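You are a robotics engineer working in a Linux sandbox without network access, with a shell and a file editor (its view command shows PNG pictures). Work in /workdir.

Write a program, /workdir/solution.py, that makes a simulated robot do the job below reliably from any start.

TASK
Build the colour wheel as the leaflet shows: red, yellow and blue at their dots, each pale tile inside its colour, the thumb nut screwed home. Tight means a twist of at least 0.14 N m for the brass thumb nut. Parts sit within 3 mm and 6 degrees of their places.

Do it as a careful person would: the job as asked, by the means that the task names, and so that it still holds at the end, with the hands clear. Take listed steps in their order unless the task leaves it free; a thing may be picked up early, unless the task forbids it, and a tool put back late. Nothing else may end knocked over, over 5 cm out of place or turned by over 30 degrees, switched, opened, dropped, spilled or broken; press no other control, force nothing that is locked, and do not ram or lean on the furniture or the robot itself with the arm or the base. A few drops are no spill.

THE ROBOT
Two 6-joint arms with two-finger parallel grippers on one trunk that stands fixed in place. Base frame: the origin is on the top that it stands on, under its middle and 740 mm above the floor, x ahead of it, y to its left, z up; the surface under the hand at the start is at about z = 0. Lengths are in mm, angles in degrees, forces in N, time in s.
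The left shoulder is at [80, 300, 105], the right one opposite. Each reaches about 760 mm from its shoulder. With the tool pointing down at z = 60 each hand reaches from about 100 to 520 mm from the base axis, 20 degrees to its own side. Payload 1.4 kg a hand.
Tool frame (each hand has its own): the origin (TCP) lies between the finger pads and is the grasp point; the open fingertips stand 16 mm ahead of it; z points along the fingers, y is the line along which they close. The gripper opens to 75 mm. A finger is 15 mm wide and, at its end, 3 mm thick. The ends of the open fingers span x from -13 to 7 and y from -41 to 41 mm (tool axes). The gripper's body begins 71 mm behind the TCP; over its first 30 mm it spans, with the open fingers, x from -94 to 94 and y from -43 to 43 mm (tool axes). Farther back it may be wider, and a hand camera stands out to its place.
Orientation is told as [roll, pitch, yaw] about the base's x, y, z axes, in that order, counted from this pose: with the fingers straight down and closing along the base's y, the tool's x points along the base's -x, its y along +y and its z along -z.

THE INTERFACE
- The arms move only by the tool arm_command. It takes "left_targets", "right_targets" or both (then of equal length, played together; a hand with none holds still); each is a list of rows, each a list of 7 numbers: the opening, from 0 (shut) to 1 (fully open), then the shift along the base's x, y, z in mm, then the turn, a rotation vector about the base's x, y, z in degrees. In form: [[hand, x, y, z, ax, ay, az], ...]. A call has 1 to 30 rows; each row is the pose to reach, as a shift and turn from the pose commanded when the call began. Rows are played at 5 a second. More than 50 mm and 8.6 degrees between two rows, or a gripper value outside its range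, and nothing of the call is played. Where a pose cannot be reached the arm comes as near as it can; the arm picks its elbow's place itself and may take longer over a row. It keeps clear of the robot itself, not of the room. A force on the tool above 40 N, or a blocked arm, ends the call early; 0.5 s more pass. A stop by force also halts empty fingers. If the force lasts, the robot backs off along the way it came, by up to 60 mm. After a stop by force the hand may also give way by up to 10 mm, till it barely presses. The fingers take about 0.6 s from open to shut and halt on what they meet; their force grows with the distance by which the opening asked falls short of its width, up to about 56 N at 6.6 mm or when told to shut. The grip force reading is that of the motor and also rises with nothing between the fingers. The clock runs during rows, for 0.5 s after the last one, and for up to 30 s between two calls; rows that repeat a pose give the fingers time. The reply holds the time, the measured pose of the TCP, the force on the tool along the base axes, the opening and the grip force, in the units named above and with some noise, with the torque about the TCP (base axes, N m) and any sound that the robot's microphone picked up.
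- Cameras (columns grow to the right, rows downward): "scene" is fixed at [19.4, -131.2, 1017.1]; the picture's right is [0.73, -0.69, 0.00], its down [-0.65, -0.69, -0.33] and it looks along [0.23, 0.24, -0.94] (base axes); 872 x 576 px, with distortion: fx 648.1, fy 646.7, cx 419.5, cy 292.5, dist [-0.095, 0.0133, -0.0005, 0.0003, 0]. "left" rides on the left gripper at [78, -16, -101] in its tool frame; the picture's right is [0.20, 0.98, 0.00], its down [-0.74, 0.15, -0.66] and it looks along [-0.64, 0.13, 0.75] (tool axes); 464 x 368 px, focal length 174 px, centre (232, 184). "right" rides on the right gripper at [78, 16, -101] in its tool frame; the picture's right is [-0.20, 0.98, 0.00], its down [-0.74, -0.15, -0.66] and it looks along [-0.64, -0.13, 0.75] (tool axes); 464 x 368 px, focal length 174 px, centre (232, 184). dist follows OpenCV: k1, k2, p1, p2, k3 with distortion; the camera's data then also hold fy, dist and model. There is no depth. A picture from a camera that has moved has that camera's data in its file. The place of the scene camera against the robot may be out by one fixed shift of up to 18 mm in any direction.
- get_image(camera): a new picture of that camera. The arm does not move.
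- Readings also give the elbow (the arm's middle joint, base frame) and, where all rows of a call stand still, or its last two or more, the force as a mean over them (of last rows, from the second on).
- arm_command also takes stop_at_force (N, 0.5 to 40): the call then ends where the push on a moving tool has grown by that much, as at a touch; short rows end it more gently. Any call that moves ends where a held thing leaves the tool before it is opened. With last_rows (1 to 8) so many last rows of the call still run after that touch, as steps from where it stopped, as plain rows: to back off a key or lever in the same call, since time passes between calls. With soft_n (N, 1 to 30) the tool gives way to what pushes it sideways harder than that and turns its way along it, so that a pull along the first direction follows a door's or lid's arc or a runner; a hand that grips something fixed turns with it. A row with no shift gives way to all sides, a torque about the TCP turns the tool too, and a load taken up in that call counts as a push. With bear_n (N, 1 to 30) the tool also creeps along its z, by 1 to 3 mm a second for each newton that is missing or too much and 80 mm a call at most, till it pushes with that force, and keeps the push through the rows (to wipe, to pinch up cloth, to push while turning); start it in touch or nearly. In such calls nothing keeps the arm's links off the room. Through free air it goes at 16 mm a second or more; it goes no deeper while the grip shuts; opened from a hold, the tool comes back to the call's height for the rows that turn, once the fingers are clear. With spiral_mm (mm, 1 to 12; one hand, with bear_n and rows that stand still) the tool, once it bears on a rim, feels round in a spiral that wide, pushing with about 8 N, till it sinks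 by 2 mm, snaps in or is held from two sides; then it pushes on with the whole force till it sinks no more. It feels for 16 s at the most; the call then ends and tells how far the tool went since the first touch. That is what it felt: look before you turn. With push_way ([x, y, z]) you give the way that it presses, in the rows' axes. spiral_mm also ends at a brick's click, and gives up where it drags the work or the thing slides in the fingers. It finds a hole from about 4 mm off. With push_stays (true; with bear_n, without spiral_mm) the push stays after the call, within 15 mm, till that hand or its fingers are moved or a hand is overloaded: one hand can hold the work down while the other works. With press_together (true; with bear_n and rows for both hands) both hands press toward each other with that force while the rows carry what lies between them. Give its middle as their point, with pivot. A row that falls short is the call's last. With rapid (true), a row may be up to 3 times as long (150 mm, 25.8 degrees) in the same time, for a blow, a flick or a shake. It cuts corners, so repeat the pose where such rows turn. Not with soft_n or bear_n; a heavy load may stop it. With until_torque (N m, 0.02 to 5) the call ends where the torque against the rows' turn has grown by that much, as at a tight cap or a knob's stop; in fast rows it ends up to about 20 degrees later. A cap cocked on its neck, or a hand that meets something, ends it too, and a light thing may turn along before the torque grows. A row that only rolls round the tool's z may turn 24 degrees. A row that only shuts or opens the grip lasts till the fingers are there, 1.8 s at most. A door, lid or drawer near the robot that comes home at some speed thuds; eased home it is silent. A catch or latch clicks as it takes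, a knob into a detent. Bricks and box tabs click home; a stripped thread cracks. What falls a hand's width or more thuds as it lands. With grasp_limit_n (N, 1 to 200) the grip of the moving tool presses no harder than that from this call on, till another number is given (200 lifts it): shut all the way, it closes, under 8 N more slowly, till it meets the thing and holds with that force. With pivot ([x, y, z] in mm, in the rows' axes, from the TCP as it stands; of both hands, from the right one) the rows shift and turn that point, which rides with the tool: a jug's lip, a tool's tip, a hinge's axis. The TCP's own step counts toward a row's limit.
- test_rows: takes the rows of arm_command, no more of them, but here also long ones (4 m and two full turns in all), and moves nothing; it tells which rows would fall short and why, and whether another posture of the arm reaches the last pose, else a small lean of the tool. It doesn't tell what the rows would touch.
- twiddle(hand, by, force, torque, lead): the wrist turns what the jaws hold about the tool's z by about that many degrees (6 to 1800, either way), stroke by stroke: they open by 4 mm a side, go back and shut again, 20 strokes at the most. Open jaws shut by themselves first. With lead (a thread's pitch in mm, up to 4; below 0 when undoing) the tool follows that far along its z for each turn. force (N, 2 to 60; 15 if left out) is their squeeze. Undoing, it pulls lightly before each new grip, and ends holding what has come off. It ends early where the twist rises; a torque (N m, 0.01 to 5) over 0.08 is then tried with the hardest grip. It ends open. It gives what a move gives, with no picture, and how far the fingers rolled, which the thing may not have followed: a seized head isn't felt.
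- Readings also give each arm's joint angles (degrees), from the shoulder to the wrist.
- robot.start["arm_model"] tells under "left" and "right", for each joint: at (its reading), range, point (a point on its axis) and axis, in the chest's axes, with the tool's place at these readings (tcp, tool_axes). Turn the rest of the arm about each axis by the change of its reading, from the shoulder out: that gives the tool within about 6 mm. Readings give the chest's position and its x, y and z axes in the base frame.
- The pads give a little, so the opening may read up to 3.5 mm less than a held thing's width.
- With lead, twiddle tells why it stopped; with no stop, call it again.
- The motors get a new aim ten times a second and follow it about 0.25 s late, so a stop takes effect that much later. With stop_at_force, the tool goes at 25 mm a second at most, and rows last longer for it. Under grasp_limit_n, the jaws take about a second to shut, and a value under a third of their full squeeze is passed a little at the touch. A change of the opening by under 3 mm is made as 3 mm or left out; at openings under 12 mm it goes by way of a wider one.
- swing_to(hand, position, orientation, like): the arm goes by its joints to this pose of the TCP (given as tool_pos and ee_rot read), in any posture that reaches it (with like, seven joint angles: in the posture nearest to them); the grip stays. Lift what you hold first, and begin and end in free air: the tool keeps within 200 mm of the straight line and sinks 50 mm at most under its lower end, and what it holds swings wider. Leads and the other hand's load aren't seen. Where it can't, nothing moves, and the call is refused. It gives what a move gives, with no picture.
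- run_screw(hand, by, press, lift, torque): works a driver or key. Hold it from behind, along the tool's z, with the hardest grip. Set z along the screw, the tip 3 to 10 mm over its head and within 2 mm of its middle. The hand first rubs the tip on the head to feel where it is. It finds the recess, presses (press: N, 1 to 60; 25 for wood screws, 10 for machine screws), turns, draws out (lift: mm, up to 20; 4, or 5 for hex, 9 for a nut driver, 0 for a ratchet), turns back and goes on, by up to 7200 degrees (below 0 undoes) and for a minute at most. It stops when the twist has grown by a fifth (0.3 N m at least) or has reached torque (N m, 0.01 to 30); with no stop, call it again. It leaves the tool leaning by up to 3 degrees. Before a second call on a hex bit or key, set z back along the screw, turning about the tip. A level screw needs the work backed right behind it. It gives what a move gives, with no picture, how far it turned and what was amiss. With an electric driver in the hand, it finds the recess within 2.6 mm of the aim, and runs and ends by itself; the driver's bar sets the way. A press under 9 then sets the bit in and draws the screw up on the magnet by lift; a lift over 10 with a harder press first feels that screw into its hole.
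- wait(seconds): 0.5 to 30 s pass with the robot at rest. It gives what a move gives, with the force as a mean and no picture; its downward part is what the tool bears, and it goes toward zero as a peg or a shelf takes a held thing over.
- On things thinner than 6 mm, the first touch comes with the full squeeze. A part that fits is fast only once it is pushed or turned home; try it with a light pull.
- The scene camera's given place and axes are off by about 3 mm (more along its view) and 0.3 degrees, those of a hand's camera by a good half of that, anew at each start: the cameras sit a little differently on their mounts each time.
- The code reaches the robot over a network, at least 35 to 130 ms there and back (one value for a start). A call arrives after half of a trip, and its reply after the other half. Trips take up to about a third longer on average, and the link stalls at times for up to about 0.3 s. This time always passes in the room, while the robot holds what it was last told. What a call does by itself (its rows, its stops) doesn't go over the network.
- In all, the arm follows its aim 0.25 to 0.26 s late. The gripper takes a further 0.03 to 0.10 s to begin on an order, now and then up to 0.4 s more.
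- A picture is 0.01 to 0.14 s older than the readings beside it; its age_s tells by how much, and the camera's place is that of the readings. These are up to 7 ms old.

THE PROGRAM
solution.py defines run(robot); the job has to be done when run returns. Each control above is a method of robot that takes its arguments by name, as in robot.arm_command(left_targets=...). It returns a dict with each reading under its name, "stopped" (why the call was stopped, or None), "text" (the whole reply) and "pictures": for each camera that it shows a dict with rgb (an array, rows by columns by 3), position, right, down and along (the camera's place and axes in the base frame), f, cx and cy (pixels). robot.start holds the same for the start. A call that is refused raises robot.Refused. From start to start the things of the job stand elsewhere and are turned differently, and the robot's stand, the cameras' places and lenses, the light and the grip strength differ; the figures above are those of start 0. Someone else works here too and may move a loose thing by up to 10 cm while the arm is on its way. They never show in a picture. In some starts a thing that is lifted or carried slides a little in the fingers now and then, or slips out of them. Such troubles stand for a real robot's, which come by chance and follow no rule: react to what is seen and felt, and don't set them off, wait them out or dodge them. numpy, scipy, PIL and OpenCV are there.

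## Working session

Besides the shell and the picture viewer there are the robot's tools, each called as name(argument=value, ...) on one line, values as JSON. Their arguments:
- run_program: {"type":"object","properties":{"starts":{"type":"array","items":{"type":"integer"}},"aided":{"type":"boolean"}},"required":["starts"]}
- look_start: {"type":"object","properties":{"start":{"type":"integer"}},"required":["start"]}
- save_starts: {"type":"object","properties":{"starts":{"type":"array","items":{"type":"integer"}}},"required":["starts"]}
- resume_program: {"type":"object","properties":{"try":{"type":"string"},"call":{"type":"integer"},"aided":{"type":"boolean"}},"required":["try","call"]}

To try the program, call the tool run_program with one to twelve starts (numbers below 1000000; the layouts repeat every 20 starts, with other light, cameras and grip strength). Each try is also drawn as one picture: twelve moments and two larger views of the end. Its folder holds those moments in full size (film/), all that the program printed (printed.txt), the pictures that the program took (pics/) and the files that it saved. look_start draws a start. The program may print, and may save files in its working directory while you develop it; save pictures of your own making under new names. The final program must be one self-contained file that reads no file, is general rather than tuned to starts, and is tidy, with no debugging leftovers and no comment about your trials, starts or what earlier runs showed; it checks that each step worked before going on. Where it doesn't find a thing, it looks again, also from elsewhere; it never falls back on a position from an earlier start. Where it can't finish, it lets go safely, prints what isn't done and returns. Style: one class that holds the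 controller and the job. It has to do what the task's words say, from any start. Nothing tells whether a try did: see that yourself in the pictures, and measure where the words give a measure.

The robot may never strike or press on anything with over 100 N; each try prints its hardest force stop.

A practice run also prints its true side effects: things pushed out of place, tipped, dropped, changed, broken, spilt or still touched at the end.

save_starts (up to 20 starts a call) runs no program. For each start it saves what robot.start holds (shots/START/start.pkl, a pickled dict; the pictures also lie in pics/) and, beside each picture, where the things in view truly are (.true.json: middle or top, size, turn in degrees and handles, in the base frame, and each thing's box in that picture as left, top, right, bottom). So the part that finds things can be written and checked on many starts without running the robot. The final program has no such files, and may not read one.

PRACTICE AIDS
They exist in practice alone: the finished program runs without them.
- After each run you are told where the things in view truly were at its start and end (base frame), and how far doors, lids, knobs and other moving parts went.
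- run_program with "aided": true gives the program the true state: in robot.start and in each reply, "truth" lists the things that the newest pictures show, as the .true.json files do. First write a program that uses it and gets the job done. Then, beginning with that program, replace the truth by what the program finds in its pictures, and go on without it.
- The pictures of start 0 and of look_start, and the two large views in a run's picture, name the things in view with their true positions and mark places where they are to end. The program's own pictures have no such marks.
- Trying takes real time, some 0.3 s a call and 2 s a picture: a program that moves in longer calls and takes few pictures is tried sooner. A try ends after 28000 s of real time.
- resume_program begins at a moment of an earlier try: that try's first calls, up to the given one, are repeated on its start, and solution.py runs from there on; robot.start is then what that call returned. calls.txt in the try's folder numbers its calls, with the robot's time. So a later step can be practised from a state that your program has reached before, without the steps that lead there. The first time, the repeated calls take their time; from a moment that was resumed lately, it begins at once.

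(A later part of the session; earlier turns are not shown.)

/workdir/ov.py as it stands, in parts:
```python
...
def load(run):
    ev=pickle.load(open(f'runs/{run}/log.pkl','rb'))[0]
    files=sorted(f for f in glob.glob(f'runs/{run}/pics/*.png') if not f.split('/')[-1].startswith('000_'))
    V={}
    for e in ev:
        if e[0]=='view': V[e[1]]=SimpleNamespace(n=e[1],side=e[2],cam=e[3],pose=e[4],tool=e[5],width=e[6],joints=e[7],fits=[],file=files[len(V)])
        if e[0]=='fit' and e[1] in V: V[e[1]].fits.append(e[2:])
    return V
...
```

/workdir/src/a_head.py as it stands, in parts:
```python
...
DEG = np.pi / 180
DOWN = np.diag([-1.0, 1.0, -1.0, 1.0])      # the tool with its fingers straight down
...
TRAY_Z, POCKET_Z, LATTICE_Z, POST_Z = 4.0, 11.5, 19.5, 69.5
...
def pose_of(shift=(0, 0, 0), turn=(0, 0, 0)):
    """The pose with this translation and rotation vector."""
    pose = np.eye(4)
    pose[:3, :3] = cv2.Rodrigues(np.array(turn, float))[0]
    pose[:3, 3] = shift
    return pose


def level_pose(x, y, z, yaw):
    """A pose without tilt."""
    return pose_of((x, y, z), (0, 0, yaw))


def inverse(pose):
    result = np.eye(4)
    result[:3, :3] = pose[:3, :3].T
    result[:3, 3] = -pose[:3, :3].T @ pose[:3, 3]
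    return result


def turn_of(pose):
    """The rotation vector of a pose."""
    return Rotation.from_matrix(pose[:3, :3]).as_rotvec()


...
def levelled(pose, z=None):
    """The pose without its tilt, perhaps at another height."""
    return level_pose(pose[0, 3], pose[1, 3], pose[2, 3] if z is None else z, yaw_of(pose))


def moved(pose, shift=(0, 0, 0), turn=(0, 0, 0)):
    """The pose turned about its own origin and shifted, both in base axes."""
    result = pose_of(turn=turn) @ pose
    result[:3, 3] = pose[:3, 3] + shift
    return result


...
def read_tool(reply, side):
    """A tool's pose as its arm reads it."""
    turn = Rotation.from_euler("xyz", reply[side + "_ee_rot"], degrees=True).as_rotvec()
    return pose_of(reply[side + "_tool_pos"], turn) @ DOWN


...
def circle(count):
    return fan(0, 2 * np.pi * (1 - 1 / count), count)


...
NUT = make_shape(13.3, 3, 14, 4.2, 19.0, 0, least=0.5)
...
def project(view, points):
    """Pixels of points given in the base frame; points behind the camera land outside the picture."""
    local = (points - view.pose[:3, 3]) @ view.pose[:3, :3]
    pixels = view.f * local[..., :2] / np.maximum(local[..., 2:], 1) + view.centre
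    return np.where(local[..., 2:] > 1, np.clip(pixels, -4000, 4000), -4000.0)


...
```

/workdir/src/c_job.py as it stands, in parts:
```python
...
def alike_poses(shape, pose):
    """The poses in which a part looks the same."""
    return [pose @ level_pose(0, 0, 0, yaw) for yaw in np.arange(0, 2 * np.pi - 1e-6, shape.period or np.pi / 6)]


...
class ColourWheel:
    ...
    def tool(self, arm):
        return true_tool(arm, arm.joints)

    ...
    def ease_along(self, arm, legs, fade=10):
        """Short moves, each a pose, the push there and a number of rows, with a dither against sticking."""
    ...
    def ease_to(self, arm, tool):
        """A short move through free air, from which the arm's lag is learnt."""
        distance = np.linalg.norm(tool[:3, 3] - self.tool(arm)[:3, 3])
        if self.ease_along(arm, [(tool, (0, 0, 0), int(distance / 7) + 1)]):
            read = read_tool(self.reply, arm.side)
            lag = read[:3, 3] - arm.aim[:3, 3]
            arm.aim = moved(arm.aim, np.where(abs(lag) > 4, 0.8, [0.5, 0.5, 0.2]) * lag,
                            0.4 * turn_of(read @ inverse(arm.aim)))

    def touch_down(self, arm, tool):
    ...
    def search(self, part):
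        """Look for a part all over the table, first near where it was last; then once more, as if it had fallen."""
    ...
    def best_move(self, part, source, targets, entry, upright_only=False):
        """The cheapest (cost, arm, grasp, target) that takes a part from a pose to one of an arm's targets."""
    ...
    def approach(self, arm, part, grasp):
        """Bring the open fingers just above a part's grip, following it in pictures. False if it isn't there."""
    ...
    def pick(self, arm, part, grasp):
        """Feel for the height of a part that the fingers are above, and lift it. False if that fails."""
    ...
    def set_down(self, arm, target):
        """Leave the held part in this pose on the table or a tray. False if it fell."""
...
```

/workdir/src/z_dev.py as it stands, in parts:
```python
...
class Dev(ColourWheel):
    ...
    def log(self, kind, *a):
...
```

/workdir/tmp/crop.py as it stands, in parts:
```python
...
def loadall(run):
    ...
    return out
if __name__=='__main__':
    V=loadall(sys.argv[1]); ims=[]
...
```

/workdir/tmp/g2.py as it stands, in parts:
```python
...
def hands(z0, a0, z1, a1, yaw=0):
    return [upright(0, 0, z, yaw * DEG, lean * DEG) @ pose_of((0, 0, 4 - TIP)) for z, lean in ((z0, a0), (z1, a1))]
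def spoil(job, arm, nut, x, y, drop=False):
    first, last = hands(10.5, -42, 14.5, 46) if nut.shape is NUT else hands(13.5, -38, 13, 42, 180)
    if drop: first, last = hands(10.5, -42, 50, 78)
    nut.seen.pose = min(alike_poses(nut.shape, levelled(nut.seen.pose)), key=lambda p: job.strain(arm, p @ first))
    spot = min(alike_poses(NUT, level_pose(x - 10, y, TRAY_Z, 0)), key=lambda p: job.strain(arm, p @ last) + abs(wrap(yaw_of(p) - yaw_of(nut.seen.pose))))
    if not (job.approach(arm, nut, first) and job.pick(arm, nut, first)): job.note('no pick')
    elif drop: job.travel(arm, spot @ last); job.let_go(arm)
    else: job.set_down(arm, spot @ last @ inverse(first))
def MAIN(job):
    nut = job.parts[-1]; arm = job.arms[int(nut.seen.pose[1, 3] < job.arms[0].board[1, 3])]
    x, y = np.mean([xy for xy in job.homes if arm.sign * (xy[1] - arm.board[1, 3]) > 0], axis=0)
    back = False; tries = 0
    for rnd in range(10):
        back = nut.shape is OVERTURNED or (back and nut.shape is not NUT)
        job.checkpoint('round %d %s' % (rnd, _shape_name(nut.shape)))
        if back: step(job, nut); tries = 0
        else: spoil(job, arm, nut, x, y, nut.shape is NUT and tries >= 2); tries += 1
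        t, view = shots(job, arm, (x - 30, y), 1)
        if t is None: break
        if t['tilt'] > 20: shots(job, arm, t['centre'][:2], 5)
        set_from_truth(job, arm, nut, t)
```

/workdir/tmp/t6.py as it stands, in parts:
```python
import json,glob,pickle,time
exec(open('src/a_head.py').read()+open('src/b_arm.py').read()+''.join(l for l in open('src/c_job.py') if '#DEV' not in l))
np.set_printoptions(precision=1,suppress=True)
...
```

```bash
cd /workdir && grep -v "ease miss" runs/028_start3001/notes.txt | cut -c1-220 | sed "s/'name': 'brass thumb nut', //"; python3 tmp/crop.py 028_start3001
```

```text
 740.8 c328 p114 CHECKPOINT round 0 NUT
 745.1 c330 p115 refit 0.65 55 [-0.91 2.47 -1.26] z 2.76 tilt 0.06 [46.95 0.65 0.77 0.00] 2.54
 749.0 c332 p116 refit 0.65 55 [-0.86 0.11 0.22] z 2.98 tilt 0.07 [46.97 0.52 0.83 0.00] 8.51
 756.1 c335 p116 shut 0.00 touched True z 9.16 seen 2.98 off [-0.29 1.32 2.20]
 756.1 c335 p116 LOST thumb nut 0.00 [444.71 -344.68 9.18]
 759.2 c337 p116 no pick
 767.3 c340 p117 SHOT {'centre': [466.0, -315.0, 11.0], 'size': [28.0, 28.0, 14.0], 'yaw': 105.0, 'tilt': 0, 'foot_top_z': [4.0, 18.0]}
 770.4 c342 p118 SHOT {'centre': [466.0, -315.0, 11.0], 'size': [28.0, 28.0, 14.0], 'yaw': 105.0, 'tilt': 0, 'foot_top_z': [4.0, 18.0]}
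 770.4 c342 p118 TRUTHFIT NUT 0.84 76 [461.10 -317.43 3.26] 0.00 [41.34 0.78 0.43 0.00]
 770.4 c342 p118 CHECKPOINT round 1 NUT
 776.5 c344 p119 refit 0.66 41 [0.48 11.29 -0.23] z 3.04 tilt 0.03 [39.01 0.62 0.49 0.00] 3.34
 782.9 c347 p120 refit 0.45 55 [-1.97 0.07 -0.43] z 2.61 tilt 0.07 [35.15 0.37 0.41 0.00] 21.72
 785.8 c348 p120 BLOCKED 15.92
 785.8 c348 p120 no pick
 790.9 c350 p121 SHOT {'centre': [464.0, -314.0, 11.0], 'size': [28.0, 28.0, 14.0], 'yaw': 105.0, 'tilt': 0, 'foot_top_z': [4.0, 18.0]}
 794.2 c352 p122 SHOT {'centre': [464.0, -314.0, 11.0], 'size': [28.0, 28.0, 14.0], 'yaw': 105.0, 'tilt': 0, 'foot_top_z': [4.0, 18.0]}
 794.2 c352 p122 TRUTHFIT NUT 0.82 76 [459.18 -315.67 3.74] 0.00 [41.61 0.77 0.43 0.00]
 794.2 c352 p122 CHECKPOINT round 2 NUT
 800.4 c354 p123 refit 0.60 55 [-1.36 2.14 -1.39] z 2.36 tilt 0.09 [45.67 0.65 0.74 0.00] 2.15
 803.9 c356 p124 refit 0.58 55 [-2.14 -0.51 -1.88] z 0.48 tilt 0.09 [48.25 0.61 0.86 0.00] 4.16
 806.9 c358 p125 refit 0.65 55 [-0.77 -0.12 -0.55] z -0.07 tilt 0.04 [46.59 0.62 0.78 0.00] 3.35
 810.0 c360 p126 refit 0.58 55 [-0.40 -0.15 -0.85] z -0.92 tilt 0.06 [47.94 0.62 0.80 0.00] 3.72
 810.0 c360 p126 NO APPROACH
 810.0 c360 p126 no pick
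 815.2 c362 p127 SHOT {'centre': [464.0, -313.0, 11.0], 'size': [28.0, 28.0, 14.0], 'yaw': 105.0, 'tilt': 0, 'foot_top_z': [4.0, 18.0]}
 818.3 c364 p128 SHOT {'centre': [464.0, -313.0, 11.0], 'size': [28.0, 28.0, 14.0], 'yaw': 105.0, 'tilt': 0, 'foot_top_z': [4.0, 18.0]}
 818.3 c364 p128 TRUTHFIT NUT 0.75 76 [459.35 -314.73 2.69] -0.00 [42.47 0.78 0.43 0.00]
 818.3 c364 p128 CHECKPOINT round 3 NUT
 824.5 c366 p129 refit 0.65 55 [-1.97 1.94 -1.38] z 1.30 tilt 0.06 [47.30 0.66 0.84 0.00] 2.27
 827.9 c368 p130 refit 0.64 55 [-2.01 -0.66 -1.08] z 0.22 tilt 0.07 [46.69 0.63 0.77 0.00] 3.13
 830.8 c370 p131 refit 0.62 55 [-0.17 0.07 -0.62] z -0.40 tilt 0.08 [47.59 0.61 0.88 0.00] 4.10
 833.8 c372 p132 refit 0.55 55 [-0.12 0.03 -0.60] z -1.00 tilt 0.04 [47.74 0.59 0.80 0.00] 4.92
 836.7 c373 p132 BLOCKED 18.55
 836.7 c373 p132 no pick
 842.4 c375 p133 SHOT {'centre': [463.0, -309.0, 11.0], 'size': [28.0, 28.0, 14.0], 'yaw': 105.0, 'tilt': 0, 'foot_top_z': [4.0, 18.0]}
 845.7 c377 p134 SHOT {'centre': [463.0, -309.0, 11.0], 'size': [28.0, 28.0, 14.0], 'yaw': 105.0, 'tilt': 0, 'foot_top_z': [4.0, 18.0]}
 845.7 c377 p134 TRUTHFIT NUT 0.78 76 [459.44 -310.63 3.17] -0.00 [41.91 0.78 0.43 0.00]
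 845.7 c377 p134 CHECKPOINT round 4 NUT
 850.9 c379 p135 refit 0.64 50 [-1.30 2.06 -2.04] z 1.13 tilt 0.08 [45.58 0.66 0.74 0.00] 1.90
 854.1 c381 p136 refit 0.60 55 [-2.16 -0.97 -1.98] z -0.85 tilt 0.16 [47.44 0.59 0.83 0.00] 5.00
 857.0 c382 p136 BLOCKED 19.10
 857.0 c382 p136 no pick
 862.7 c384 p137 SHOT {'centre': [463.0, -307.0, 11.0], 'size': [28.0, 28.0, 14.0], 'yaw': 105.0, 'tilt': 0, 'foot_top_z': [4.0, 18.0]}
 866.0 c386 p138 SHOT {'centre': [463.0, -307.0, 11.0], 'size': [28.0, 28.0, 14.0], 'yaw': 105.0, 'tilt': 0, 'foot_top_z': [4.0, 18.0]}
 866.0 c386 p138 TRUTHFIT NUT 0.79 76 [459.17 -308.36 2.96] 0.00 [41.52 0.81 0.36 0.00]
 866.0 c386 p138 CHECKPOINT round 5 NUT
 871.4 c388 p139 refit 0.69 48 [-1.71 2.07 -2.13] z 0.83 tilt 0.09 [46.18 0.67 0.77 0.00] 1.79
 874.4 c390 p140 refit 0.71 55 [-1.21 -0.55 -1.98] z -1.15 tilt 0.11 [47.13 0.62 0.75 0.00] 3.70
 877.3 c391 p140 BLOCKED 17.03
 877.3 c391 p140 no pick
 883.0 c393 p141 SHOT {'centre': [464.0, -306.0, 11.0], 'size': [28.0, 28.0, 14.0], 'yaw': 105.0, 'tilt': 0, 'foot_top_z': [4.0, 18.0]}
 886.1 c395 p142 SHOT {'centre': [464.0, -306.0, 11.0], 'size': [28.0, 28.0, 14.0], 'yaw': 105.0, 'tilt': 0, 'foot_top_z': [4.0, 18.0]}
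 886.1 c395 p142 TRUTHFIT NUT 0.62 77 [460.36 -307.56 2.92] -0.00 [41.48 0.79 0.39 0.00]
 886.1 c395 p142 CHECKPOINT round 6 NUT
 891.5 c397 p143 refit 0.72 50 [-1.33 1.62 -1.71] z 1.20 tilt 0.08 [45.82 0.63 0.80 0.00] 2.91
 894.5 c399 p144 refit 0.60 55 [-1.09 -0.78 0.35] z 1.55 tilt 0.06 [47.98 0.56 0.79 0.00] 6.75
 897.4 c401 p145 refit 0.58 55 [-0.92 0.23 -1.12] z 0.44 tilt 0.08 [48.68 0.59 0.82 0.00] 5.05
 900.4 c403 p146 refit 0.58 55 [-0.41 -0.02 -1.13] z -0.69 tilt 0.07 [46.95 0.58 0.80 0.00] 5.17
 903.3 c404 p146 BLOCKED 14.27
 903.3 c404 p146 no pick
 909.2 c406 p147 SHOT {'centre': [465.0, -305.0, 11.0], 'size': [28.0, 28.0, 14.0], 'yaw': 105.0, 'tilt': 0, 'foot_top_z': [4.0, 18.0]}
 912.8 c408 p148 SHOT {'centre': [465.0, -305.0, 11.0], 'size': [28.0, 28.0, 14.0], 'yaw': 105.0, 'tilt': 0, 'foot_top_z': [4.0, 18.0]}
 912.8 c408 p148 TRUTHFIT NUT 0.69 77 [462.16 -306.63 2.40] -0.00 [41.14 0.79 0.39 0.00]
 912.8 c408 p148 CHECKPOINT round 7 NUT
 918.2 c410 p149 refit 0.70 44 [9.48 5.71 -0.67] z 1.73 tilt 0.01 [47.14 0.68 0.76 0.00] 1.68
 924.8 c413 p150 refit 0.70 46 [3.40 1.43 -1.60] z 0.13 tilt 0.08 [45.99 0.66 0.69 0.00] 2.11
 928.1 c415 p151 refit 0.64 47 [1.45 0.72 -0.55] z -0.42 tilt 0.01 [45.25 0.59 0.76 0.00] 4.41
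 931.5 c417 p152 refit 0.40 55 [2.05 -1.61 -0.42] z -0.83 tilt 0.04 [39.60 0.38 0.72 0.00] 19.80
 934.4 c418 p152 BLOCKED 18.36
 934.4 c418 p152 no pick
 942.1 c421 p153 SHOT {'centre': [447.0, -336.0, 11.0], 'size': [28.0, 28.0, 14.0], 'yaw': 86.0, 'tilt': 0, 'foot_top_z': [4.0, 18.0]}
 945.7 c423 p154 SHOT {'centre': [447.0, -336.0, 11.0], 'size': [28.0, 28.0, 14.0], 'yaw': 86.0, 'tilt': 0, 'foot_top_z': [4.0, 18.0]}
 945.7 c423 p154 TRUTHFIT NUT 0.45 78 [445.77 -338.56 3.90] 0.00 [38.66 0.75 0.43 0.00]
 945.7 c423 p154 CHECKPOINT round 8 NUT
 951.5 c425 p155 refit 0.29 55 [-10.14 3.34 -0.89] z 3.00 tilt 0.07 [38.79 0.33 0.79 0.00] 25.59
 951.5 c425 p155 MOVED thumb nut
 951.5 c425 p155   saw thumb nut 0.75 [466.34 -337.23 1.30] -0.00 [43.62 0.71 0.75 0.00] 0.72 
 951.5 c425 p155 no pick
 960.0 c428 p156 SHOT {'centre': [454.0, -336.0, 11.0], 'size': [28.0, 28.0, 14.0], 'yaw': 88.0, 'tilt': 0, 'foot_top_z': [4.0, 18.0]}
 963.7 c430 p157 SHOT {'centre': [454.0, -336.0, 11.0], 'size': [28.0, 28.0, 14.0], 'yaw': 88.0, 'tilt': 0, 'foot_top_z': [4.0, 18.0]}
 963.7 c430 p157 TRUTHFIT NUT 0.47 79 [463.00 -335.90 1.22] -0.00 [40.58 0.84 0.44 0.00]
 963.7 c430 p157 CHECKPOINT round 9 NUT
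 969.5 c432 p158 refit 0.75 55 [-5.39 10.14 -1.56] z -0.34 tilt 0.11 [44.59 0.70 0.72 0.00] 0.84
 977.1 c435 p159 refit 0.35 51 [-1.42 2.88 0.85] z 0.51 tilt 0.05 [36.89 0.31 0.65 0.00] 27.89
 980.4 c437 p160 refit 0.24 46 [-4.50 -3.88 0.19] z -0.15 tilt 0.04 [36.79 0.30 0.55 0.00] 28.56
 983.5 c439 p161 refit 0.11 46 [-5.02 -4.75 0.01] z -0.33 tilt 0.02 [36.43 0.29 0.63 0.00] 30.00
 986.5 c440 p161 BLOCKED 8.17
 986.5 c440 p161 no pick
 994.0 c443 p162 SHOT {'centre': [479.0, -300.0, 11.0], 'size': [28.0, 28.0, 14.0], 'yaw': 92.0, 'tilt': 0, 'foot_top_z': [4.0, 18.0]}
 997.3 c445 p163 SHOT {'centre': [479.0, -300.0, 11.0], 'size': [28.0, 28.0, 14.0], 'yaw': 92.0, 'tilt': 0, 'foot_top_z': [4.0, 18.0]}
 997.3 c445 p163 TRUTHFIT NUT 0.79 77 [475.27 -301.66 3.54] -0.00 [41.99 0.77 0.48 0.00]
 997.3 c445 p163 END real 203.79
```

View /workdir/tmp/a.png

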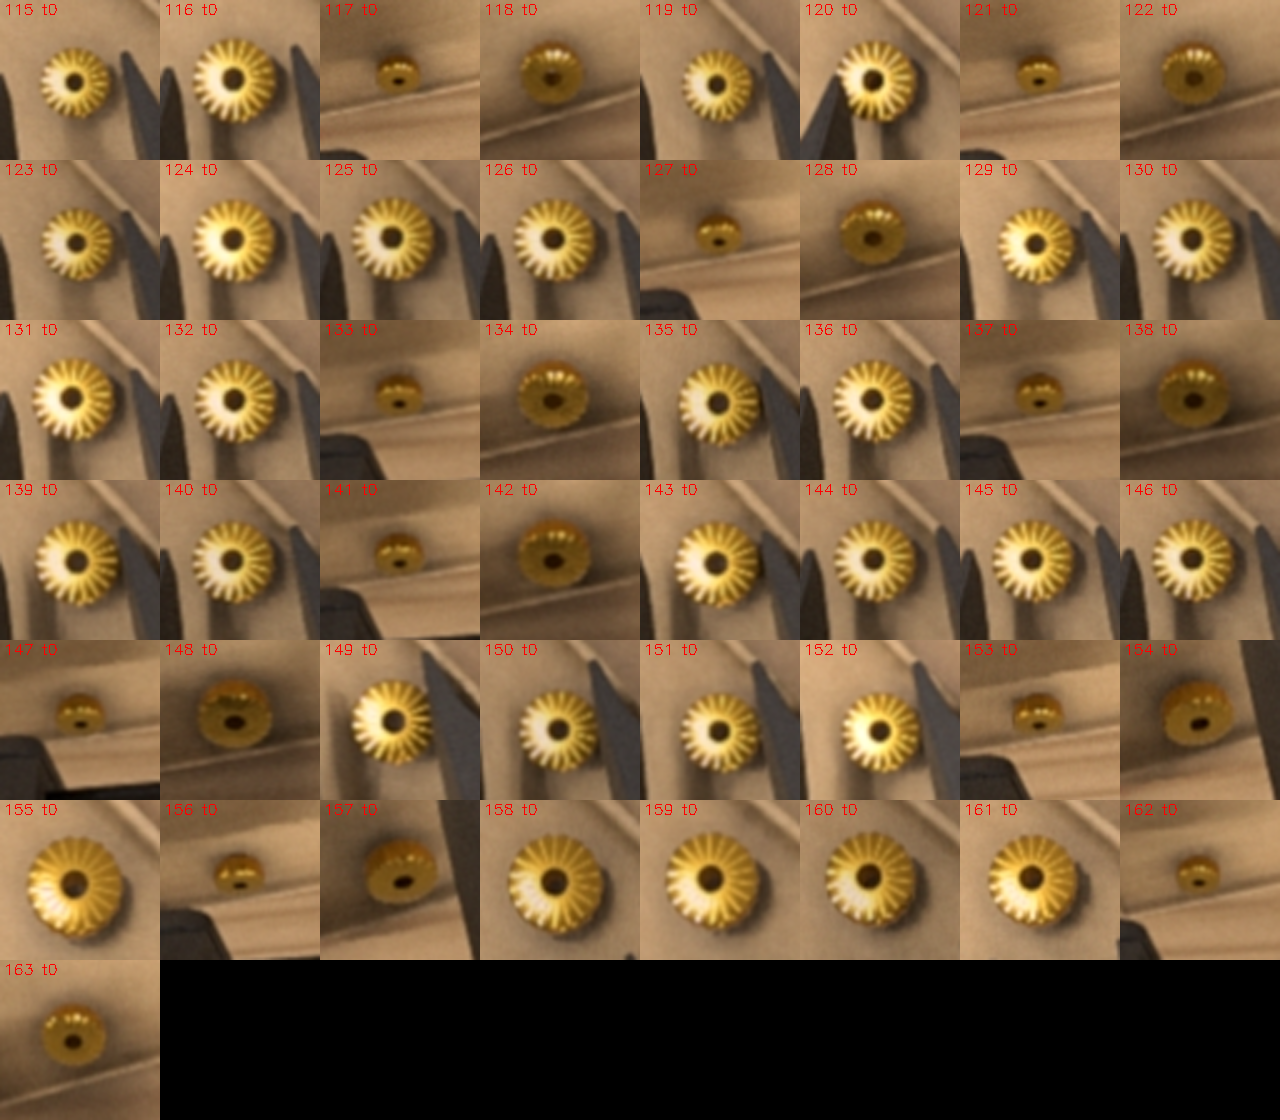

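```bash
cd /workdir && python3 - <<'E'
import sys; sys.argv=['x']
exec(open('tmp/crop.py').read().split("if __name__")[0])
np.set_printoptions(precision=1,suppress=True)
V=[v for v in loadall('028_start3001') if v.n in(116,148,149,152,153,154,155,157,158)]
ims=[]
for v in V:
    print(v.n,v.t and v.t['centre'],v.tool[:3,3],turn_of(v.tool@DOWN)/DEG,v.width)
    im=v.rgb.copy(); u=project(v.view,np.array(v.t['centre'],float)); cv2.circle(im,tuple(np.round(u).astype(int)),2,(255,0,0),-1); cv2.putText(im,str(v.n),(5,20),0,.7,(255,0,0),2); ims.append(im)
cv2.imwrite('tmp/a.png',np.vstack([np.hstack(ims[k:k+3]) for k in range(0,9,3)])[...,::-1])
E
```

```text
116 [447.0, -346.0, 11.0] [ 442.4 -353.6   32.2] [  43.6   24.8 -113.9] 36.7
148 [465.0, -305.0, 11.0] [ 425.8 -299.9   37.8] [-1.1  3.1  1.7] 75.0
149 [464.0, -318.0, 11.0] [ 458.  -309.6   30.3] [  42.    23.8 -111.8] 38.1
152 [465.0, -327.0, 11.0] [ 459.7 -326.5   37.6] [  47.2   29.2 -112.7] 38.4
153 [447.0, -336.0, 11.0] [ 306.1 -320.2   36.6] [1.8 0.4 2.1] 74.5
154 [468.0, -338.0, 11.0] [ 406.8 -358.4   24.8] [ 1.8 -0.2 -3.2] 74.5
155 [469.0, -336.0, 11.0] [ 436.8 -370.3   16.3] [  38.6   18.3 -113.2] 37.7
157 [476.0, -337.0, 11.0] [ 413.9 -358.1   24.1] [ 1.6 -0.3 -3.1] 74.6
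158 [476.0, -336.0, 11.0] [ 454.  -368.6   16.4] [  38.6   18.  -113.2] 37.7
```

View /workdir/tmp/a.png

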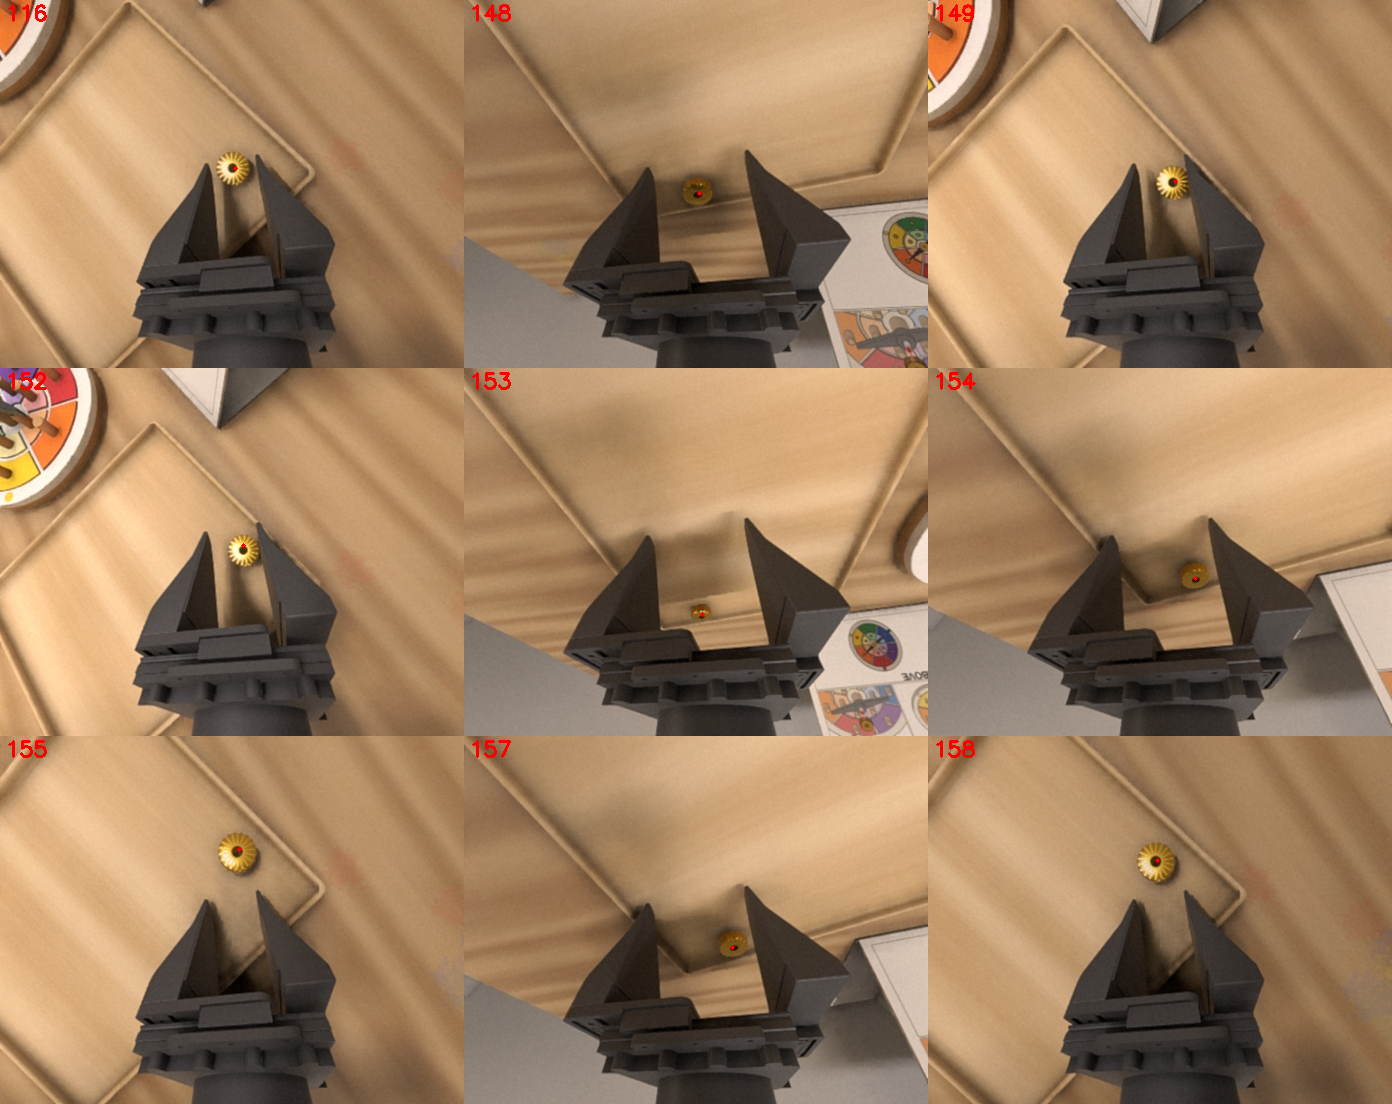

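```bash
cd /workdir && cat > tmp/lagrange.py <<'E'
import sys,pickle,glob
exec(open('src/a_head.py').read()+open('src/b_arm.py').read())
np.set_printoptions(precision=1,suppress=True,linewidth=200)
for d in sorted(glob.glob('runs/01[578]_*')):
    try: ev=pickle.load(open(d+'/log.pkl','rb'))[0]
    except Exception: continue
    out=[]
    for side in('left','right'):
        aim=None; L=[]; stops=0
        for e in ev:
            if e[0]!='call': continue
            r=e[5]
            if aim is None and e[3]!=side: aim=read_tool(r,side)
            if e[3]!=side: continue
            rows=e[4][side+'_targets']; read=read_tool(r,side)
            if aim is None: aim=moved(read,(0,0,0)); continue
            aim=moved(aim,rows[-1][1:4],np.radians(rows[-1][4:]))
            if r['stopped']: aim=read; stops+=1; continue
            if 11<=len(rows)<=14 and np.allclose(rows[-1][1:4],rows[-2][1:4],atol=3) and abs(r[side+'_force'][2])<3: L.append(np.r_[read[:3,3]-aim[:3,3],np.linalg.norm(turn_of(read@inverse(aim)))/DEG])
        L=np.array(L); out.append(f"{side} {stops} lo {np.percentile(L,1,axis=0)} hi {np.percentile(L,99,axis=0)}")
    print(d[5:],*out)
E
python3 tmp/lagrange.py
```

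```text
015_start60 left 0 lo [-2.7 -2.3  1.8  0.5] hi [ 2.   1.7 12.5  1.5] right 0 lo [-3.7 -3.8 -3.1  0.1] hi [2.5 1.6 9.7 0.8]
015_start61 left 0 lo [-2.9 -0.1  1.2  0.7] hi [3.  2.3 9.9 1.6] right 0 lo [-2.4 -2.9 -4.2  0.2] hi [3.2 2.6 7.6 1.1]
015_start62 left 0 lo [-2.3 -2.4  3.3  1. ] hi [3.3 1.5 9.4 1.8] right 0 lo [-2.7 -2.8 -4.1  0.1] hi [4.  2.4 5.9 0.9]
015_start63 left 0 lo [-3.2 -1.8  1.1  0.6] hi [ 1.4  1.6 13.7  1.5] right 0 lo [-1.4 -2.4 -4.8  0.1] hi [1.6 0.8 3.  1.2]
015_start64 left 2 lo [-4.2 -1.2 -3.2  0.2] hi [1.2 2.4 8.2 1. ] right 0 lo [-3.3 -2.3 -5.2  0.1] hi [2.  1.6 7.6 0.8]
015_start65 left 0 lo [-7.9 -2.  -0.7  0.2] hi [-2.7  1.   8.6  0.9] right 0 lo [-2.2 -2.6 -6.4  0.1] hi [2.5 1.5 5.2 1. ]
015_start66 left 0 lo [-2.3  0.2 -0.3  0.7] hi [3.5 2.7 5.4 1.3] right 0 lo [-2.  -1.8 -4.9  0.1] hi [2.1 2.6 4.5 1. ]
015_start67 left 0 lo [-3.6 -2.1  0.7  0.7] hi [ 2.6  1.3 14.1  1.4] right 0 lo [-2.8 -3.  -2.4  0. ] hi [1.2 1.6 5.4 0.8]
015_start68 left 0 lo [-4.1 -0.6  2.4  0.7] hi [0.5 2.4 6.  1.3] right 0 lo [-4.9 -1.7 -6.3  0.1] hi [4.  2.7 6.5 1.1]
015_start69 left 0 lo [-3.  -4.  -4.1  0.2] hi [2.8 0.  4.3 1.1] right 0 lo [-1.7 -3.  -5.7  0.1] hi [3.9 0.7 6.7 1.2]
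015_start72 left 0 lo [-6.2 -0.1 -1.2  0.3] hi [-0.8  4.   4.8  1.3] right 0 lo [-1.2 -1.8 -5.6  0.1] hi [3.7 2.7 7.4 1.1]
015_start77 left 0 lo [-5.7  1.5  1.5  0.4] hi [-0.   4.6  5.7  1. ] right 0 lo [-1.  -1.8 -5.4  0.1] hi [3.3 1.  4.  1.1]
```

```bash
cd /workdir && cat > tmp/lagF.py <<'E'
import glob,re,numpy as np
np.set_printoptions(precision=1,suppress=True,linewidth=200)
for d in sorted(glob.glob('runs/015_*'))+['runs/028_start3001']:
    import pickle
    ev=pickle.load(open(d+'/log.pkl','rb'))[0]
    rows={e[1]:(len(e[4][e[3]+'_targets']),e[3]) for e in ev if e[0]=='call'}
    R=[]
    L=open(d+'/notes.txt').read().splitlines()
    for k,l in enumerate(L):
        if 'ease miss' in l and k+1<len(L) and re.search(r' (refit|grip) ',L[k+1]):
            c=int(re.search(r'c(\d+)',l).group(1)); n=[float(x) for x in re.findall(r'-?\d+\.\d+',l[l.index('['):])]
            R.append(n)
    R=np.array(R)
    print(d[5:],len(R),'miss lo',R[:,:3].min(0),'hi',R[:,:3].max(0),'F lo',R[:,6:].min(0),'hi',R[:,6:].max(0), 'sd',R[:,6:].std(0))
print(R[:,[0,1,2,6,7,8]])
E
python3 tmp/lagF.py
```

```text
015_start60 40 miss lo [-1.9 -1.5 -1.8] hi [1.5 1.4 1.5] F lo [-1.9 -1.1 -1.5] hi [3.1 1.2 1.2] sd [1.  0.6 0.6]
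015_start61 33 miss lo [-2.  -1.5 -3.6] hi [1.5 1.1 1.7] F lo [-1.9 -2.1 -1.5] hi [1.3 1.6 1.9] sd [0.9 0.9 0.7]
015_start62 38 miss lo [-1.7 -1.4 -2.3] hi [1.6 2.2 2.5] F lo [-2.4 -3.3 -1.9] hi [1.7 2.  1. ] sd [0.9 1.  0.7]
015_start63 35 miss lo [-1.3 -1.6 -2.4] hi [1.2 1.5 2.3] F lo [-3.4 -2.2 -1.8] hi [1.2 3.6 1.1] sd [1.  1.  0.6]
015_start64 41 miss lo [-1.8 -1.3 -2.1] hi [1.1 1.2 1.4] F lo [-3.  -1.9 -1.2] hi [2.1 2.1 1.7] sd [0.9 0.8 0.6]
015_start65 39 miss lo [-1.7 -1.7 -4.7] hi [1.4 2.  5.6] F lo [-1.3 -1.5 -1.9] hi [2.1 1.2 1.9] sd [0.8 0.6 0.7]
015_start66 32 miss lo [-1.1 -1.2 -2.7] hi [1.2 1.2 1.6] F lo [-1.2 -2.4 -2. ] hi [1.2 1.8 1.4] sd [0.6 0.8 0.7]
015_start67 63 miss lo [-1.6 -2.  -3.9] hi [1.8 1.5 2.2] F lo [-5.3 -2.1 -1.9] hi [2.4 3.2 2.9] sd [1.3 1.  0.7]
015_start68 37 miss lo [-2.  -1.3 -3.8] hi [1.3 1.9 1.7] F lo [-4.1 -3.1 -1.3] hi [1.5 2.  0.6] sd [1.1 1.1 0.5]
015_start69 36 miss lo [-1.5 -1.8 -4.5] hi [1.6 2.4 4.3] F lo [-4.  -2.7 -2. ] hi [2.1 1.6 1.1] sd [1.2 1.  0.7]
015_start72 42 miss lo [-2.  -1.6 -2.5] hi [1.6 1.7 2.1] F lo [-3.3 -2.  -1.9] hi [1.7 1.6 2. ] sd [0.9 0.7 0.8]
015_start77 36 miss lo [-0.7 -2.4 -3.3] hi [1.1 1.3 1.7] F lo [-1.5 -2.  -1.8] hi [1.5 2.  0.7] sd [0.8 0.8 0.7]
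028_start3001 19 miss lo [ -0.6 -14.1 -10.1] hi [ 4.3 10.3 11.1] F lo [-5.4 -3.6  0.3] hi [ 1.   6.2 20.6] sd [2.  2.5 6.7]
[[  1.3   0.3   1.8   0.2  -0.5   0.3]
 [  1.9  -0.2   3.2  -0.1  -1.4   2.6]
 [  0.3  -0.2   4.   -0.7  -0.3   1.4]
 [  0.8  -2.5   5.5  -1.8  -2.    4.3]
 [  0.6  -3.2   6.2  -2.   -1.6   5.8]
 [ -0.6   0.1   5.1  -2.1  -1.1   8. ]
 [ -0.1  -2.2   5.3  -3.1  -0.7  11.3]
 [  0.6  -2.6   5.3  -3.2  -0.6  13.3]
 [  1.8   1.6   5.1  -5.3  -0.7  15.4]
 [  1.    1.2   5.   -5.1  -1.   17.5]
 [  2.1  -0.4   4.5  -4.   -2.4  18.9]
 [  2.5  -1.4   3.8  -4.6  -2.3  20.6]
 [  2.2  -1.3   4.2  -5.4  -2.1  20.6]
 [  0.1   9.7   7.5  -1.5   2.9  13.6]
 [  1.3  10.3  11.1   1.    5.3  15.3]
 [  2.4   4.3  11.1  -1.8   6.2  19.1]
 [  1.9 -14.1 -10.1  -1.9  -3.6   9.1]
 [  4.3  -3.1  -7.1  -0.3  -3.3   5.6]
 [  2.8  -0.3  -4.8   0.4  -1.    2.8]]
```

```bash
cd /workdir && python3 - <<'E'
p='src/c_job.py'; s=open(p).read()
a='''        """A short move through free air, from which the arm's lag is learnt."""
        distance = np.linalg.norm(tool[:3, 3] - self.tool(arm)[:3, 3])
        if self.ease_along(arm, [(tool, (0, 0, 0), int(distance / 7) + 1)]):
            read = read_tool(self.reply, arm.side)
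            lag = read[:3, 3] - arm.aim[:3, 3]
            arm.aim = moved(arm.aim, np.where(abs(lag) > 4, 0.8, [0.5, 0.5, 0.2]) * lag,
                            0.4 * turn_of(read @ inverse(arm.aim)))
'''
b='''        """A short move through free air. The arm's lag is learnt from it, unless the hand comes to rest on something."""
        distance = np.linalg.norm(tool[:3, 3] - self.tool(arm)[:3, 3])
        arrived = self.ease_along(arm, [(tool, (0, 0, 0), int(distance / 7) + 1)])
        read = read_tool(self.reply, arm.side)
        lag = read[:3, 3] - arm.aim[:3, 3]
        if arrived and (lag[2] < 0 or self.reply[arm.side + "_force"][2] < 4):
            arm.aim = moved(arm.aim, np.where(abs(lag) > 4, 0.8, [0.5, 0.5, 0.2]) * lag,
                            0.4 * turn_of(read @ inverse(arm.aim)))
'''
assert a in s
s=s.replace(a,b.replace("A short move through free air. The arm's lag is learnt from it, unless the hand comes to rest on something.","A short move through free air, from which the arm's lag is learnt unless something holds the hand up."))
open(p,'w').write(s)
s=open('tmp/g2.py').read()
s=s.replace("    back = False; tries = 0\n","""    back = False; tries = 0
    c, a, grasp, target = job.best_move(nut, levelled(nut.seen.pose), lambda a: alike_poses(NUT, level_pose(x - 10, y, TRAY_Z, 0)), pose_of((0, 0, 15)))
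    job.approach(a, nut, grasp) and job.pick(a, nut, grasp) and job.set_down(a, target)
""")
s=s.replace("hands(10.5, -42, 14.5, 46)","hands(9.5, -40, 14.5, 47)").replace("hands(10.5, -42, 50, 78)","hands(9.5, -40, 50, 80)")
open('tmp/g2.py','w').write(s)
E
python3 build.py dev tmp/g2.py runs/019_start3001 328
```

```text
1613 lines
```

resume_program(try="019_start3001", call=328, aided=true)

```text
start 3001: the program ran to its end; ended at 1137 s after 192 calls; force stops 0; side effects: none; picture: runs/029_start3001/film.png
truly, at the start (base frame, mm): colour wheel board middle [339.0, -5.0, 34.0], turned -91.0 degrees; large red tile middle [333.0, -225.0, 18.0], turned -77.0 degrees; large orange tile middle [442.0, 314.0, 18.0], turned -111.0 degrees; large yellow tile middle [264.0, 343.0, 18.0], turned 71.0 degrees; large green tile middle [235.0, -233.0, 18.0], turned -91.0 degrees; large blue tile middle [349.0, 325.0, 18.0], turned -85.0 degrees; large purple tile middle [433.0, -216.0, 18.0], turned 101.0 degrees; small pale red tile middle [238.0, 226.0, 18.0], turned -69.0 degrees; small pale orange tile middle [312.0, -321.0, 18.0], turned 10.0 degrees; small pale yellow tile middle [382.0, -313.0, 18.0], turned -165.0 degrees; small pale green tile middle [370.0, 208.0, 18.0], turned -119.0 degrees; small pale blue tile middle [242.0, -328.0, 18.0], turned -15.0 degrees; small pale purple tile middle [305.0, 214.0, 18.0], turned 61.0 degrees; wooden spacer middle [437.0, 192.0, 16.0], turned -99.0 degrees; black pointer middle [303.0, -380.0, 11.0], turned -85.0 degrees; brass thumb nut middle [447.0, -346.0, 11.0], turned 95.0 degrees
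truly, at the end (base frame, mm): colour wheel board middle [339.0, -5.0, 34.0], turned -91.0 degrees; large red tile middle [413.0, -8.0, 25.0], turned -91.0 degrees; large orange tile middle [374.0, -71.0, 25.0], turned -152.0 degrees; large yellow tile middle [300.0, -69.0, 25.0], turned 149.0 degrees; large green tile middle [264.0, -4.0, 25.0], turned 88.0 degrees; large blue tile middle [303.0, 60.0, 25.0], turned 28.0 degrees; large purple tile middle [377.0, 58.0, 25.0], turned -32.0 degrees; small pale red tile middle [376.0, -6.0, 25.0], turned -91.0 degrees; small pale orange tile middle [357.0, -38.0, 25.0], turned -150.0 degrees; small pale yellow tile middle [319.0, -37.0, 25.0], turned 149.0 degrees; small pale green tile middle [301.0, -5.0, 25.0], turned 89.0 degrees; small pale blue tile middle [321.0, 27.0, 25.0], turned 28.0 degrees; small pale purple tile middle [358.0, 26.0, 25.0], turned -32.0 degrees; wooden spacer middle [339.0, -5.0, 31.0], turned -104.0 degrees; black pointer middle [338.0, -6.0, 50.0], turned -152.0 degrees; brass thumb nut middle [365.0, -319.0, 11.0], turned 9.0 degrees
time 1136.5 placed 14
```

```bash
cd /workdir && grep -v "ease miss" runs/029_start3001/notes.txt | cut -c1-220 | sed "s/'name': 'brass thumb nut', //" | awk '/SHOT/{k=$0; sub(/.*SHOT/,"",k); if(k==last)next; last=k} {print}'; python3 tmp/crop.py 029_start3001
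```

```text
 751.3 c331 p115 refit 0.77 74 [3.66 -3.72 -0.50] z 3.56 tilt 0.48 [41.46 0.80 0.43 0.00] 0.05
 754.9 c333 p116 refit 0.82 76 [-0.61 1.61 -0.75] z 2.81 tilt 0.20 [42.24 0.83 0.28 0.00] 0.33
 761.9 c336 p116 shut 26.70 touched True z 2.07 seen 2.81 off [0.58 -0.04 0.02]
 763.5 c338 p117 grip 0.87 47 change [0.41 1.32 -0.15 -0.18 0.09 -0.29] at [-1.27 -0.41 19.13] loose 0.85 [-1.96 -0.47 20.37] [-0.41 1.11 0.01] true dz 2.4 tilt 1
 780.5 c344 p117 CHECKPOINT round 0 NUT
 792.7 c347 p118 refit 0.75 55 [0.49 -2.77 1.94] z 2.69 tilt 0.13 [43.14 0.73 0.68 0.00] 0.32
 796.3 c349 p119 refit 0.82 55 [-0.31 1.54 2.71] z 5.39 tilt 0.17 [43.65 0.73 0.60 0.00] 0.34
 803.2 c352 p119 shut 26.60 touched True z 7.42 seen 5.39 off [-0.02 0.45 0.29]
 804.8 c354 p120 grip 0.77 39 change [-0.60 0.03 0.40 0.41 -0.01 0.48] at [-5.18 0.03 19.14] loose 0.92 [-5.30 -0.09 21.74] [-0.08 6.38 -1.97] true dz -4.3 tilt 1
 822.4 c361 p121 SHOT {'centre': [322.0, -285.0, 18.0], 'size': [28.0, 28.0, 14.0], 'yaw': -30.0, 'tilt': 90, 'foot_top_z': [0.0, 36.0]}
 837.2 c373 p127 TRUTHFIT ON_EDGE 0.66 101 [319.57 -288.67 -0.37] -118.68 [36.14 0.76 0.51 0.00]
 837.2 c373 p127 CHECKPOINT round 1 ON_EDGE
 842.9 c375 p128 refit 0.80 85 [-1.25 0.27 1.09] z 0.72 tilt 0.37 [41.28 0.80 0.42 0.00] 0.04
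 846.5 c377 p129 refit 0.68 92 [-0.75 -1.50 -0.02] z 0.70 tilt 0.09 [42.32 0.78 0.47 0.00] 0.00
 853.5 c380 p129 shut 26.30 touched True z 5.02 seen 0.70 off [-0.95 0.61 2.03]
 855.1 c382 p130 grip 0.94 54 change [0.13 0.08 0.10 -0.37 0.15 0.44] at [-7.65 -0.08 20.46] loose 0.93 [-8.42 -0.05 20.89] [-0.05 -1.17 -0.51] true dz 3.2 tilt 90
 872.1 c389 p131 SHOT {'centre': [327.0, -296.0, 11.0], 'size': [28.0, 28.0, 14.0], 'yaw': 42.0, 'tilt': 180, 'foot_top_z': [4.0, 18.0]}
 887.0 c401 p137 TRUTHFIT OVERTURNED 0.76 113 [322.85 -299.08 3.62] 0.00 [41.10 0.80 0.38 0.00]
 887.0 c401 p137 CHECKPOINT round 2 OVERTURNED
 887.0 c401 p137 PLAN turn right OVERTURNED 0.32 -60.00
 892.0 c403 p138 refit 0.85 105 [-2.51 -0.16 0.48] z 4.10 tilt 0.08 [56.91 0.42 0.96 0.00] 19.05
 895.8 c405 p139 refit 0.84 105 [-0.46 1.03 0.63] z 4.73 tilt 0.01 [55.99 0.44 0.94 0.00] 17.08
 902.8 c408 p139 shut 26.20 touched True z 4.88 seen 4.73 off [0.07 0.38 0.40]
 904.4 c410 p140 grip 0.90 69 change [-0.55 -0.06 0.27 -0.32 -0.03 -0.45] at [-3.52 -0.07 17.87] loose 0.89 [-4.02 -0.18 18.75] [0.04 0.46 1.03] true dz -0.8 tilt 179
 915.8 c414 p140 STEP True ON_EDGE
 919.8 c416 p141 SHOT {'centre': [326.0, -301.0, 18.0], 'size': [28.0, 28.0, 14.0], 'yaw': 28.0, 'tilt': 90, 'foot_top_z': [0.0, 35.0]}
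 934.9 c428 p147 TRUTHFIT ON_EDGE 0.87 104 [324.58 -303.43 -0.30] -61.69 [40.32 0.80 0.43 0.00]
 934.9 c428 p147 CHECKPOINT round 3 ON_EDGE
 934.9 c428 p147 PLAN turn right ON_EDGE 0.33 -61.69
 941.3 c430 p148 refit 0.85 73 [-1.73 -3.23 -0.10] z -0.41 tilt 0.26 [40.52 0.68 0.56 0.00] 1.39
 945.1 c432 p149 refit 0.84 69 [-0.67 -0.12 -1.04] z -1.44 tilt 0.13 [40.66 0.72 0.48 0.00] 0.45
 952.1 c435 p149 shut 26.00 touched True z 2.48 seen -1.44 off [0.15 -0.51 0.74]
 953.7 c437 p150 grip 0.79 34 change [-0.64 -0.05 0.39 0.21 -0.04 0.28] at [-6.69 -0.05 22.42] loose 0.87 [-7.63 0.01 25.56] [0.00 2.14 0.23] true dz 5.2 tilt 90
 964.7 c441 p150 STEP True NUT
 968.9 c443 p151 SHOT {'centre': [326.0, -302.0, 11.0], 'size': [28.0, 28.0, 14.0], 'yaw': 13.0, 'tilt': 0, 'foot_top_z': [4.0, 18.0]}
 971.1 c445 p152 TRUTHFIT NUT 0.88 75 [322.76 -304.57 2.63] 0.00 [41.03 0.77 0.47 0.00]
 971.1 c445 p152 CHECKPOINT round 4 NUT
 978.8 c448 p153 refit 0.53 55 [-1.20 0.41 -0.73] z 1.90 tilt 0.04 [46.47 0.51 0.78 0.00] 9.06
 982.5 c450 p154 refit 0.51 55 [-0.60 -0.44 -1.24] z 0.66 tilt 0.11 [37.86 0.38 0.69 0.00] 20.01
 985.5 c451 p154 BLOCKED 14.73
 985.5 c451 p154 no pick
 993.6 c454 p155 SHOT {'centre': [335.0, -307.0, 11.0], 'size': [28.0, 28.0, 14.0], 'yaw': 14.0, 'tilt': 0, 'foot_top_z': [4.0, 18.0]}
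 995.7 c456 p156 TRUTHFIT NUT 0.93 75 [331.39 -309.29 2.75] -0.00 [41.38 0.78 0.43 0.00]
 995.7 c456 p156 CHECKPOINT round 5 NUT
1003.4 c459 p157 refit 0.57 42 [2.43 9.94 -0.35] z 2.39 tilt 0.01 [36.14 0.41 0.63 0.00] 17.73
1009.8 c462 p158 refit 0.36 55 [-0.62 -1.33 -0.06] z 2.33 tilt 0.02 [38.20 0.43 0.46 0.00] 15.31
1012.7 c463 p158 BLOCKED 10.43
1012.7 c463 p158 no pick
1020.6 c466 p159 SHOT {'centre': [336.0, -306.0, 11.0], 'size': [28.0, 28.0, 14.0], 'yaw': 14.0, 'tilt': 0, 'foot_top_z': [4.0, 18.0]}
1022.7 c468 p160 TRUTHFIT NUT 0.92 75 [333.03 -308.41 2.70] 0.00 [41.70 0.78 0.47 0.00]
1022.7 c468 p160 CHECKPOINT round 6 NUT
1030.8 c471 p161 refit 0.60 30 [2.73 15.25 -0.13] z 2.57 tilt 0.00 [37.82 0.48 0.58 0.00] 11.31
1037.4 c474 p162 refit 0.22 55 [-1.03 -1.23 -0.88] z 1.69 tilt 0.07 [37.67 0.32 0.67 0.00] 26.55
1040.4 c475 p162 BLOCKED 10.02
1040.4 c475 p162 no pick
1048.2 c478 p163 SHOT {'centre': [333.0, -302.0, 11.0], 'size': [28.0, 28.0, 14.0], 'yaw': 6.0, 'tilt': 0, 'foot_top_z': [4.0, 18.0]}
1050.4 c480 p164 TRUTHFIT NUT 0.92 75 [329.69 -304.25 3.24] -0.00 [40.94 0.79 0.45 0.00]
1050.4 c480 p164 CHECKPOINT round 7 NUT
1058.5 c483 p165 refit 0.58 55 [-1.53 -0.21 1.02] z 4.25 tilt 0.06 [44.31 0.41 0.84 0.00] 17.43
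1062.1 c485 p166 refit 0.71 55 [-1.56 -0.35 -0.20] z 4.05 tilt 0.02 [44.06 0.41 0.79 0.00] 16.60
1065.1 c487 p167 refit 0.62 55 [0.01 0.16 -1.03] z 3.02 tilt 0.07 [43.69 0.47 0.79 0.00] 12.13
1068.0 c488 p167 BLOCKED 13.75
1068.0 c488 p167 no pick
1076.1 c491 p168 SHOT {'centre': [346.0, -309.0, 11.0], 'size': [28.0, 28.0, 14.0], 'yaw': 7.0, 'tilt': 0, 'foot_top_z': [4.0, 18.0]}
1078.3 c493 p169 TRUTHFIT NUT 0.84 75 [342.63 -311.21 2.46] 0.00 [41.83 0.78 0.46 0.00]
1078.3 c493 p169 CHECKPOINT round 8 NUT
1086.4 c496 p170 refit 0.58 55 [-1.67 0.38 -0.60] z 1.86 tilt 0.08 [45.49 0.47 0.81 0.00] 12.24
1090.0 c498 p171 refit 0.67 55 [-1.19 -0.57 0.57] z 2.43 tilt 0.06 [44.25 0.49 0.72 0.00] 10.72
1093.0 c500 p172 refit 0.69 52 [-0.27 -0.18 0.55] z 2.98 tilt 0.05 [43.75 0.42 0.82 0.00] 16.04
1095.9 c502 p173 refit 0.65 55 [0.28 0.30 0.40] z 3.37 tilt 0.03 [43.99 0.41 0.83 0.00] 16.95
1098.8 c503 p173 BLOCKED 12.12
1098.8 c503 p173 no pick
1106.9 c506 p174 SHOT {'centre': [357.0, -314.0, 11.0], 'size': [28.0, 28.0, 14.0], 'yaw': 8.0, 'tilt': 0, 'foot_top_z': [4.0, 18.0]}
1109.0 c508 p175 TRUTHFIT NUT 0.87 76 [354.09 -316.31 2.20] 0.00 [41.46 0.77 0.45 0.00]
1109.0 c508 p175 CHECKPOINT round 9 NUT
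1116.9 c511 p176 refit 0.61 44 [-3.30 10.21 -0.08] z 2.12 tilt 0.02 [48.39 0.58 0.70 0.00] 5.38
1123.3 c514 p177 refit 0.42 55 [0.20 -0.42 -0.71] z 1.41 tilt 0.03 [40.78 0.36 0.63 0.00] 21.49
1126.3 c515 p177 BLOCKED 14.56
1126.3 c515 p177 no pick
1134.4 c518 p178 SHOT {'centre': [365.0, -319.0, 11.0], 'size': [28.0, 28.0, 14.0], 'yaw': 9.0, 'tilt': 0, 'foot_top_z': [4.0, 18.0]}
1136.5 c520 p179 TRUTHFIT NUT 0.84 76 [361.75 -321.69 2.51] 0.00 [41.04 0.79 0.43 0.00]
1136.5 c520 p179 END real 259.06
```

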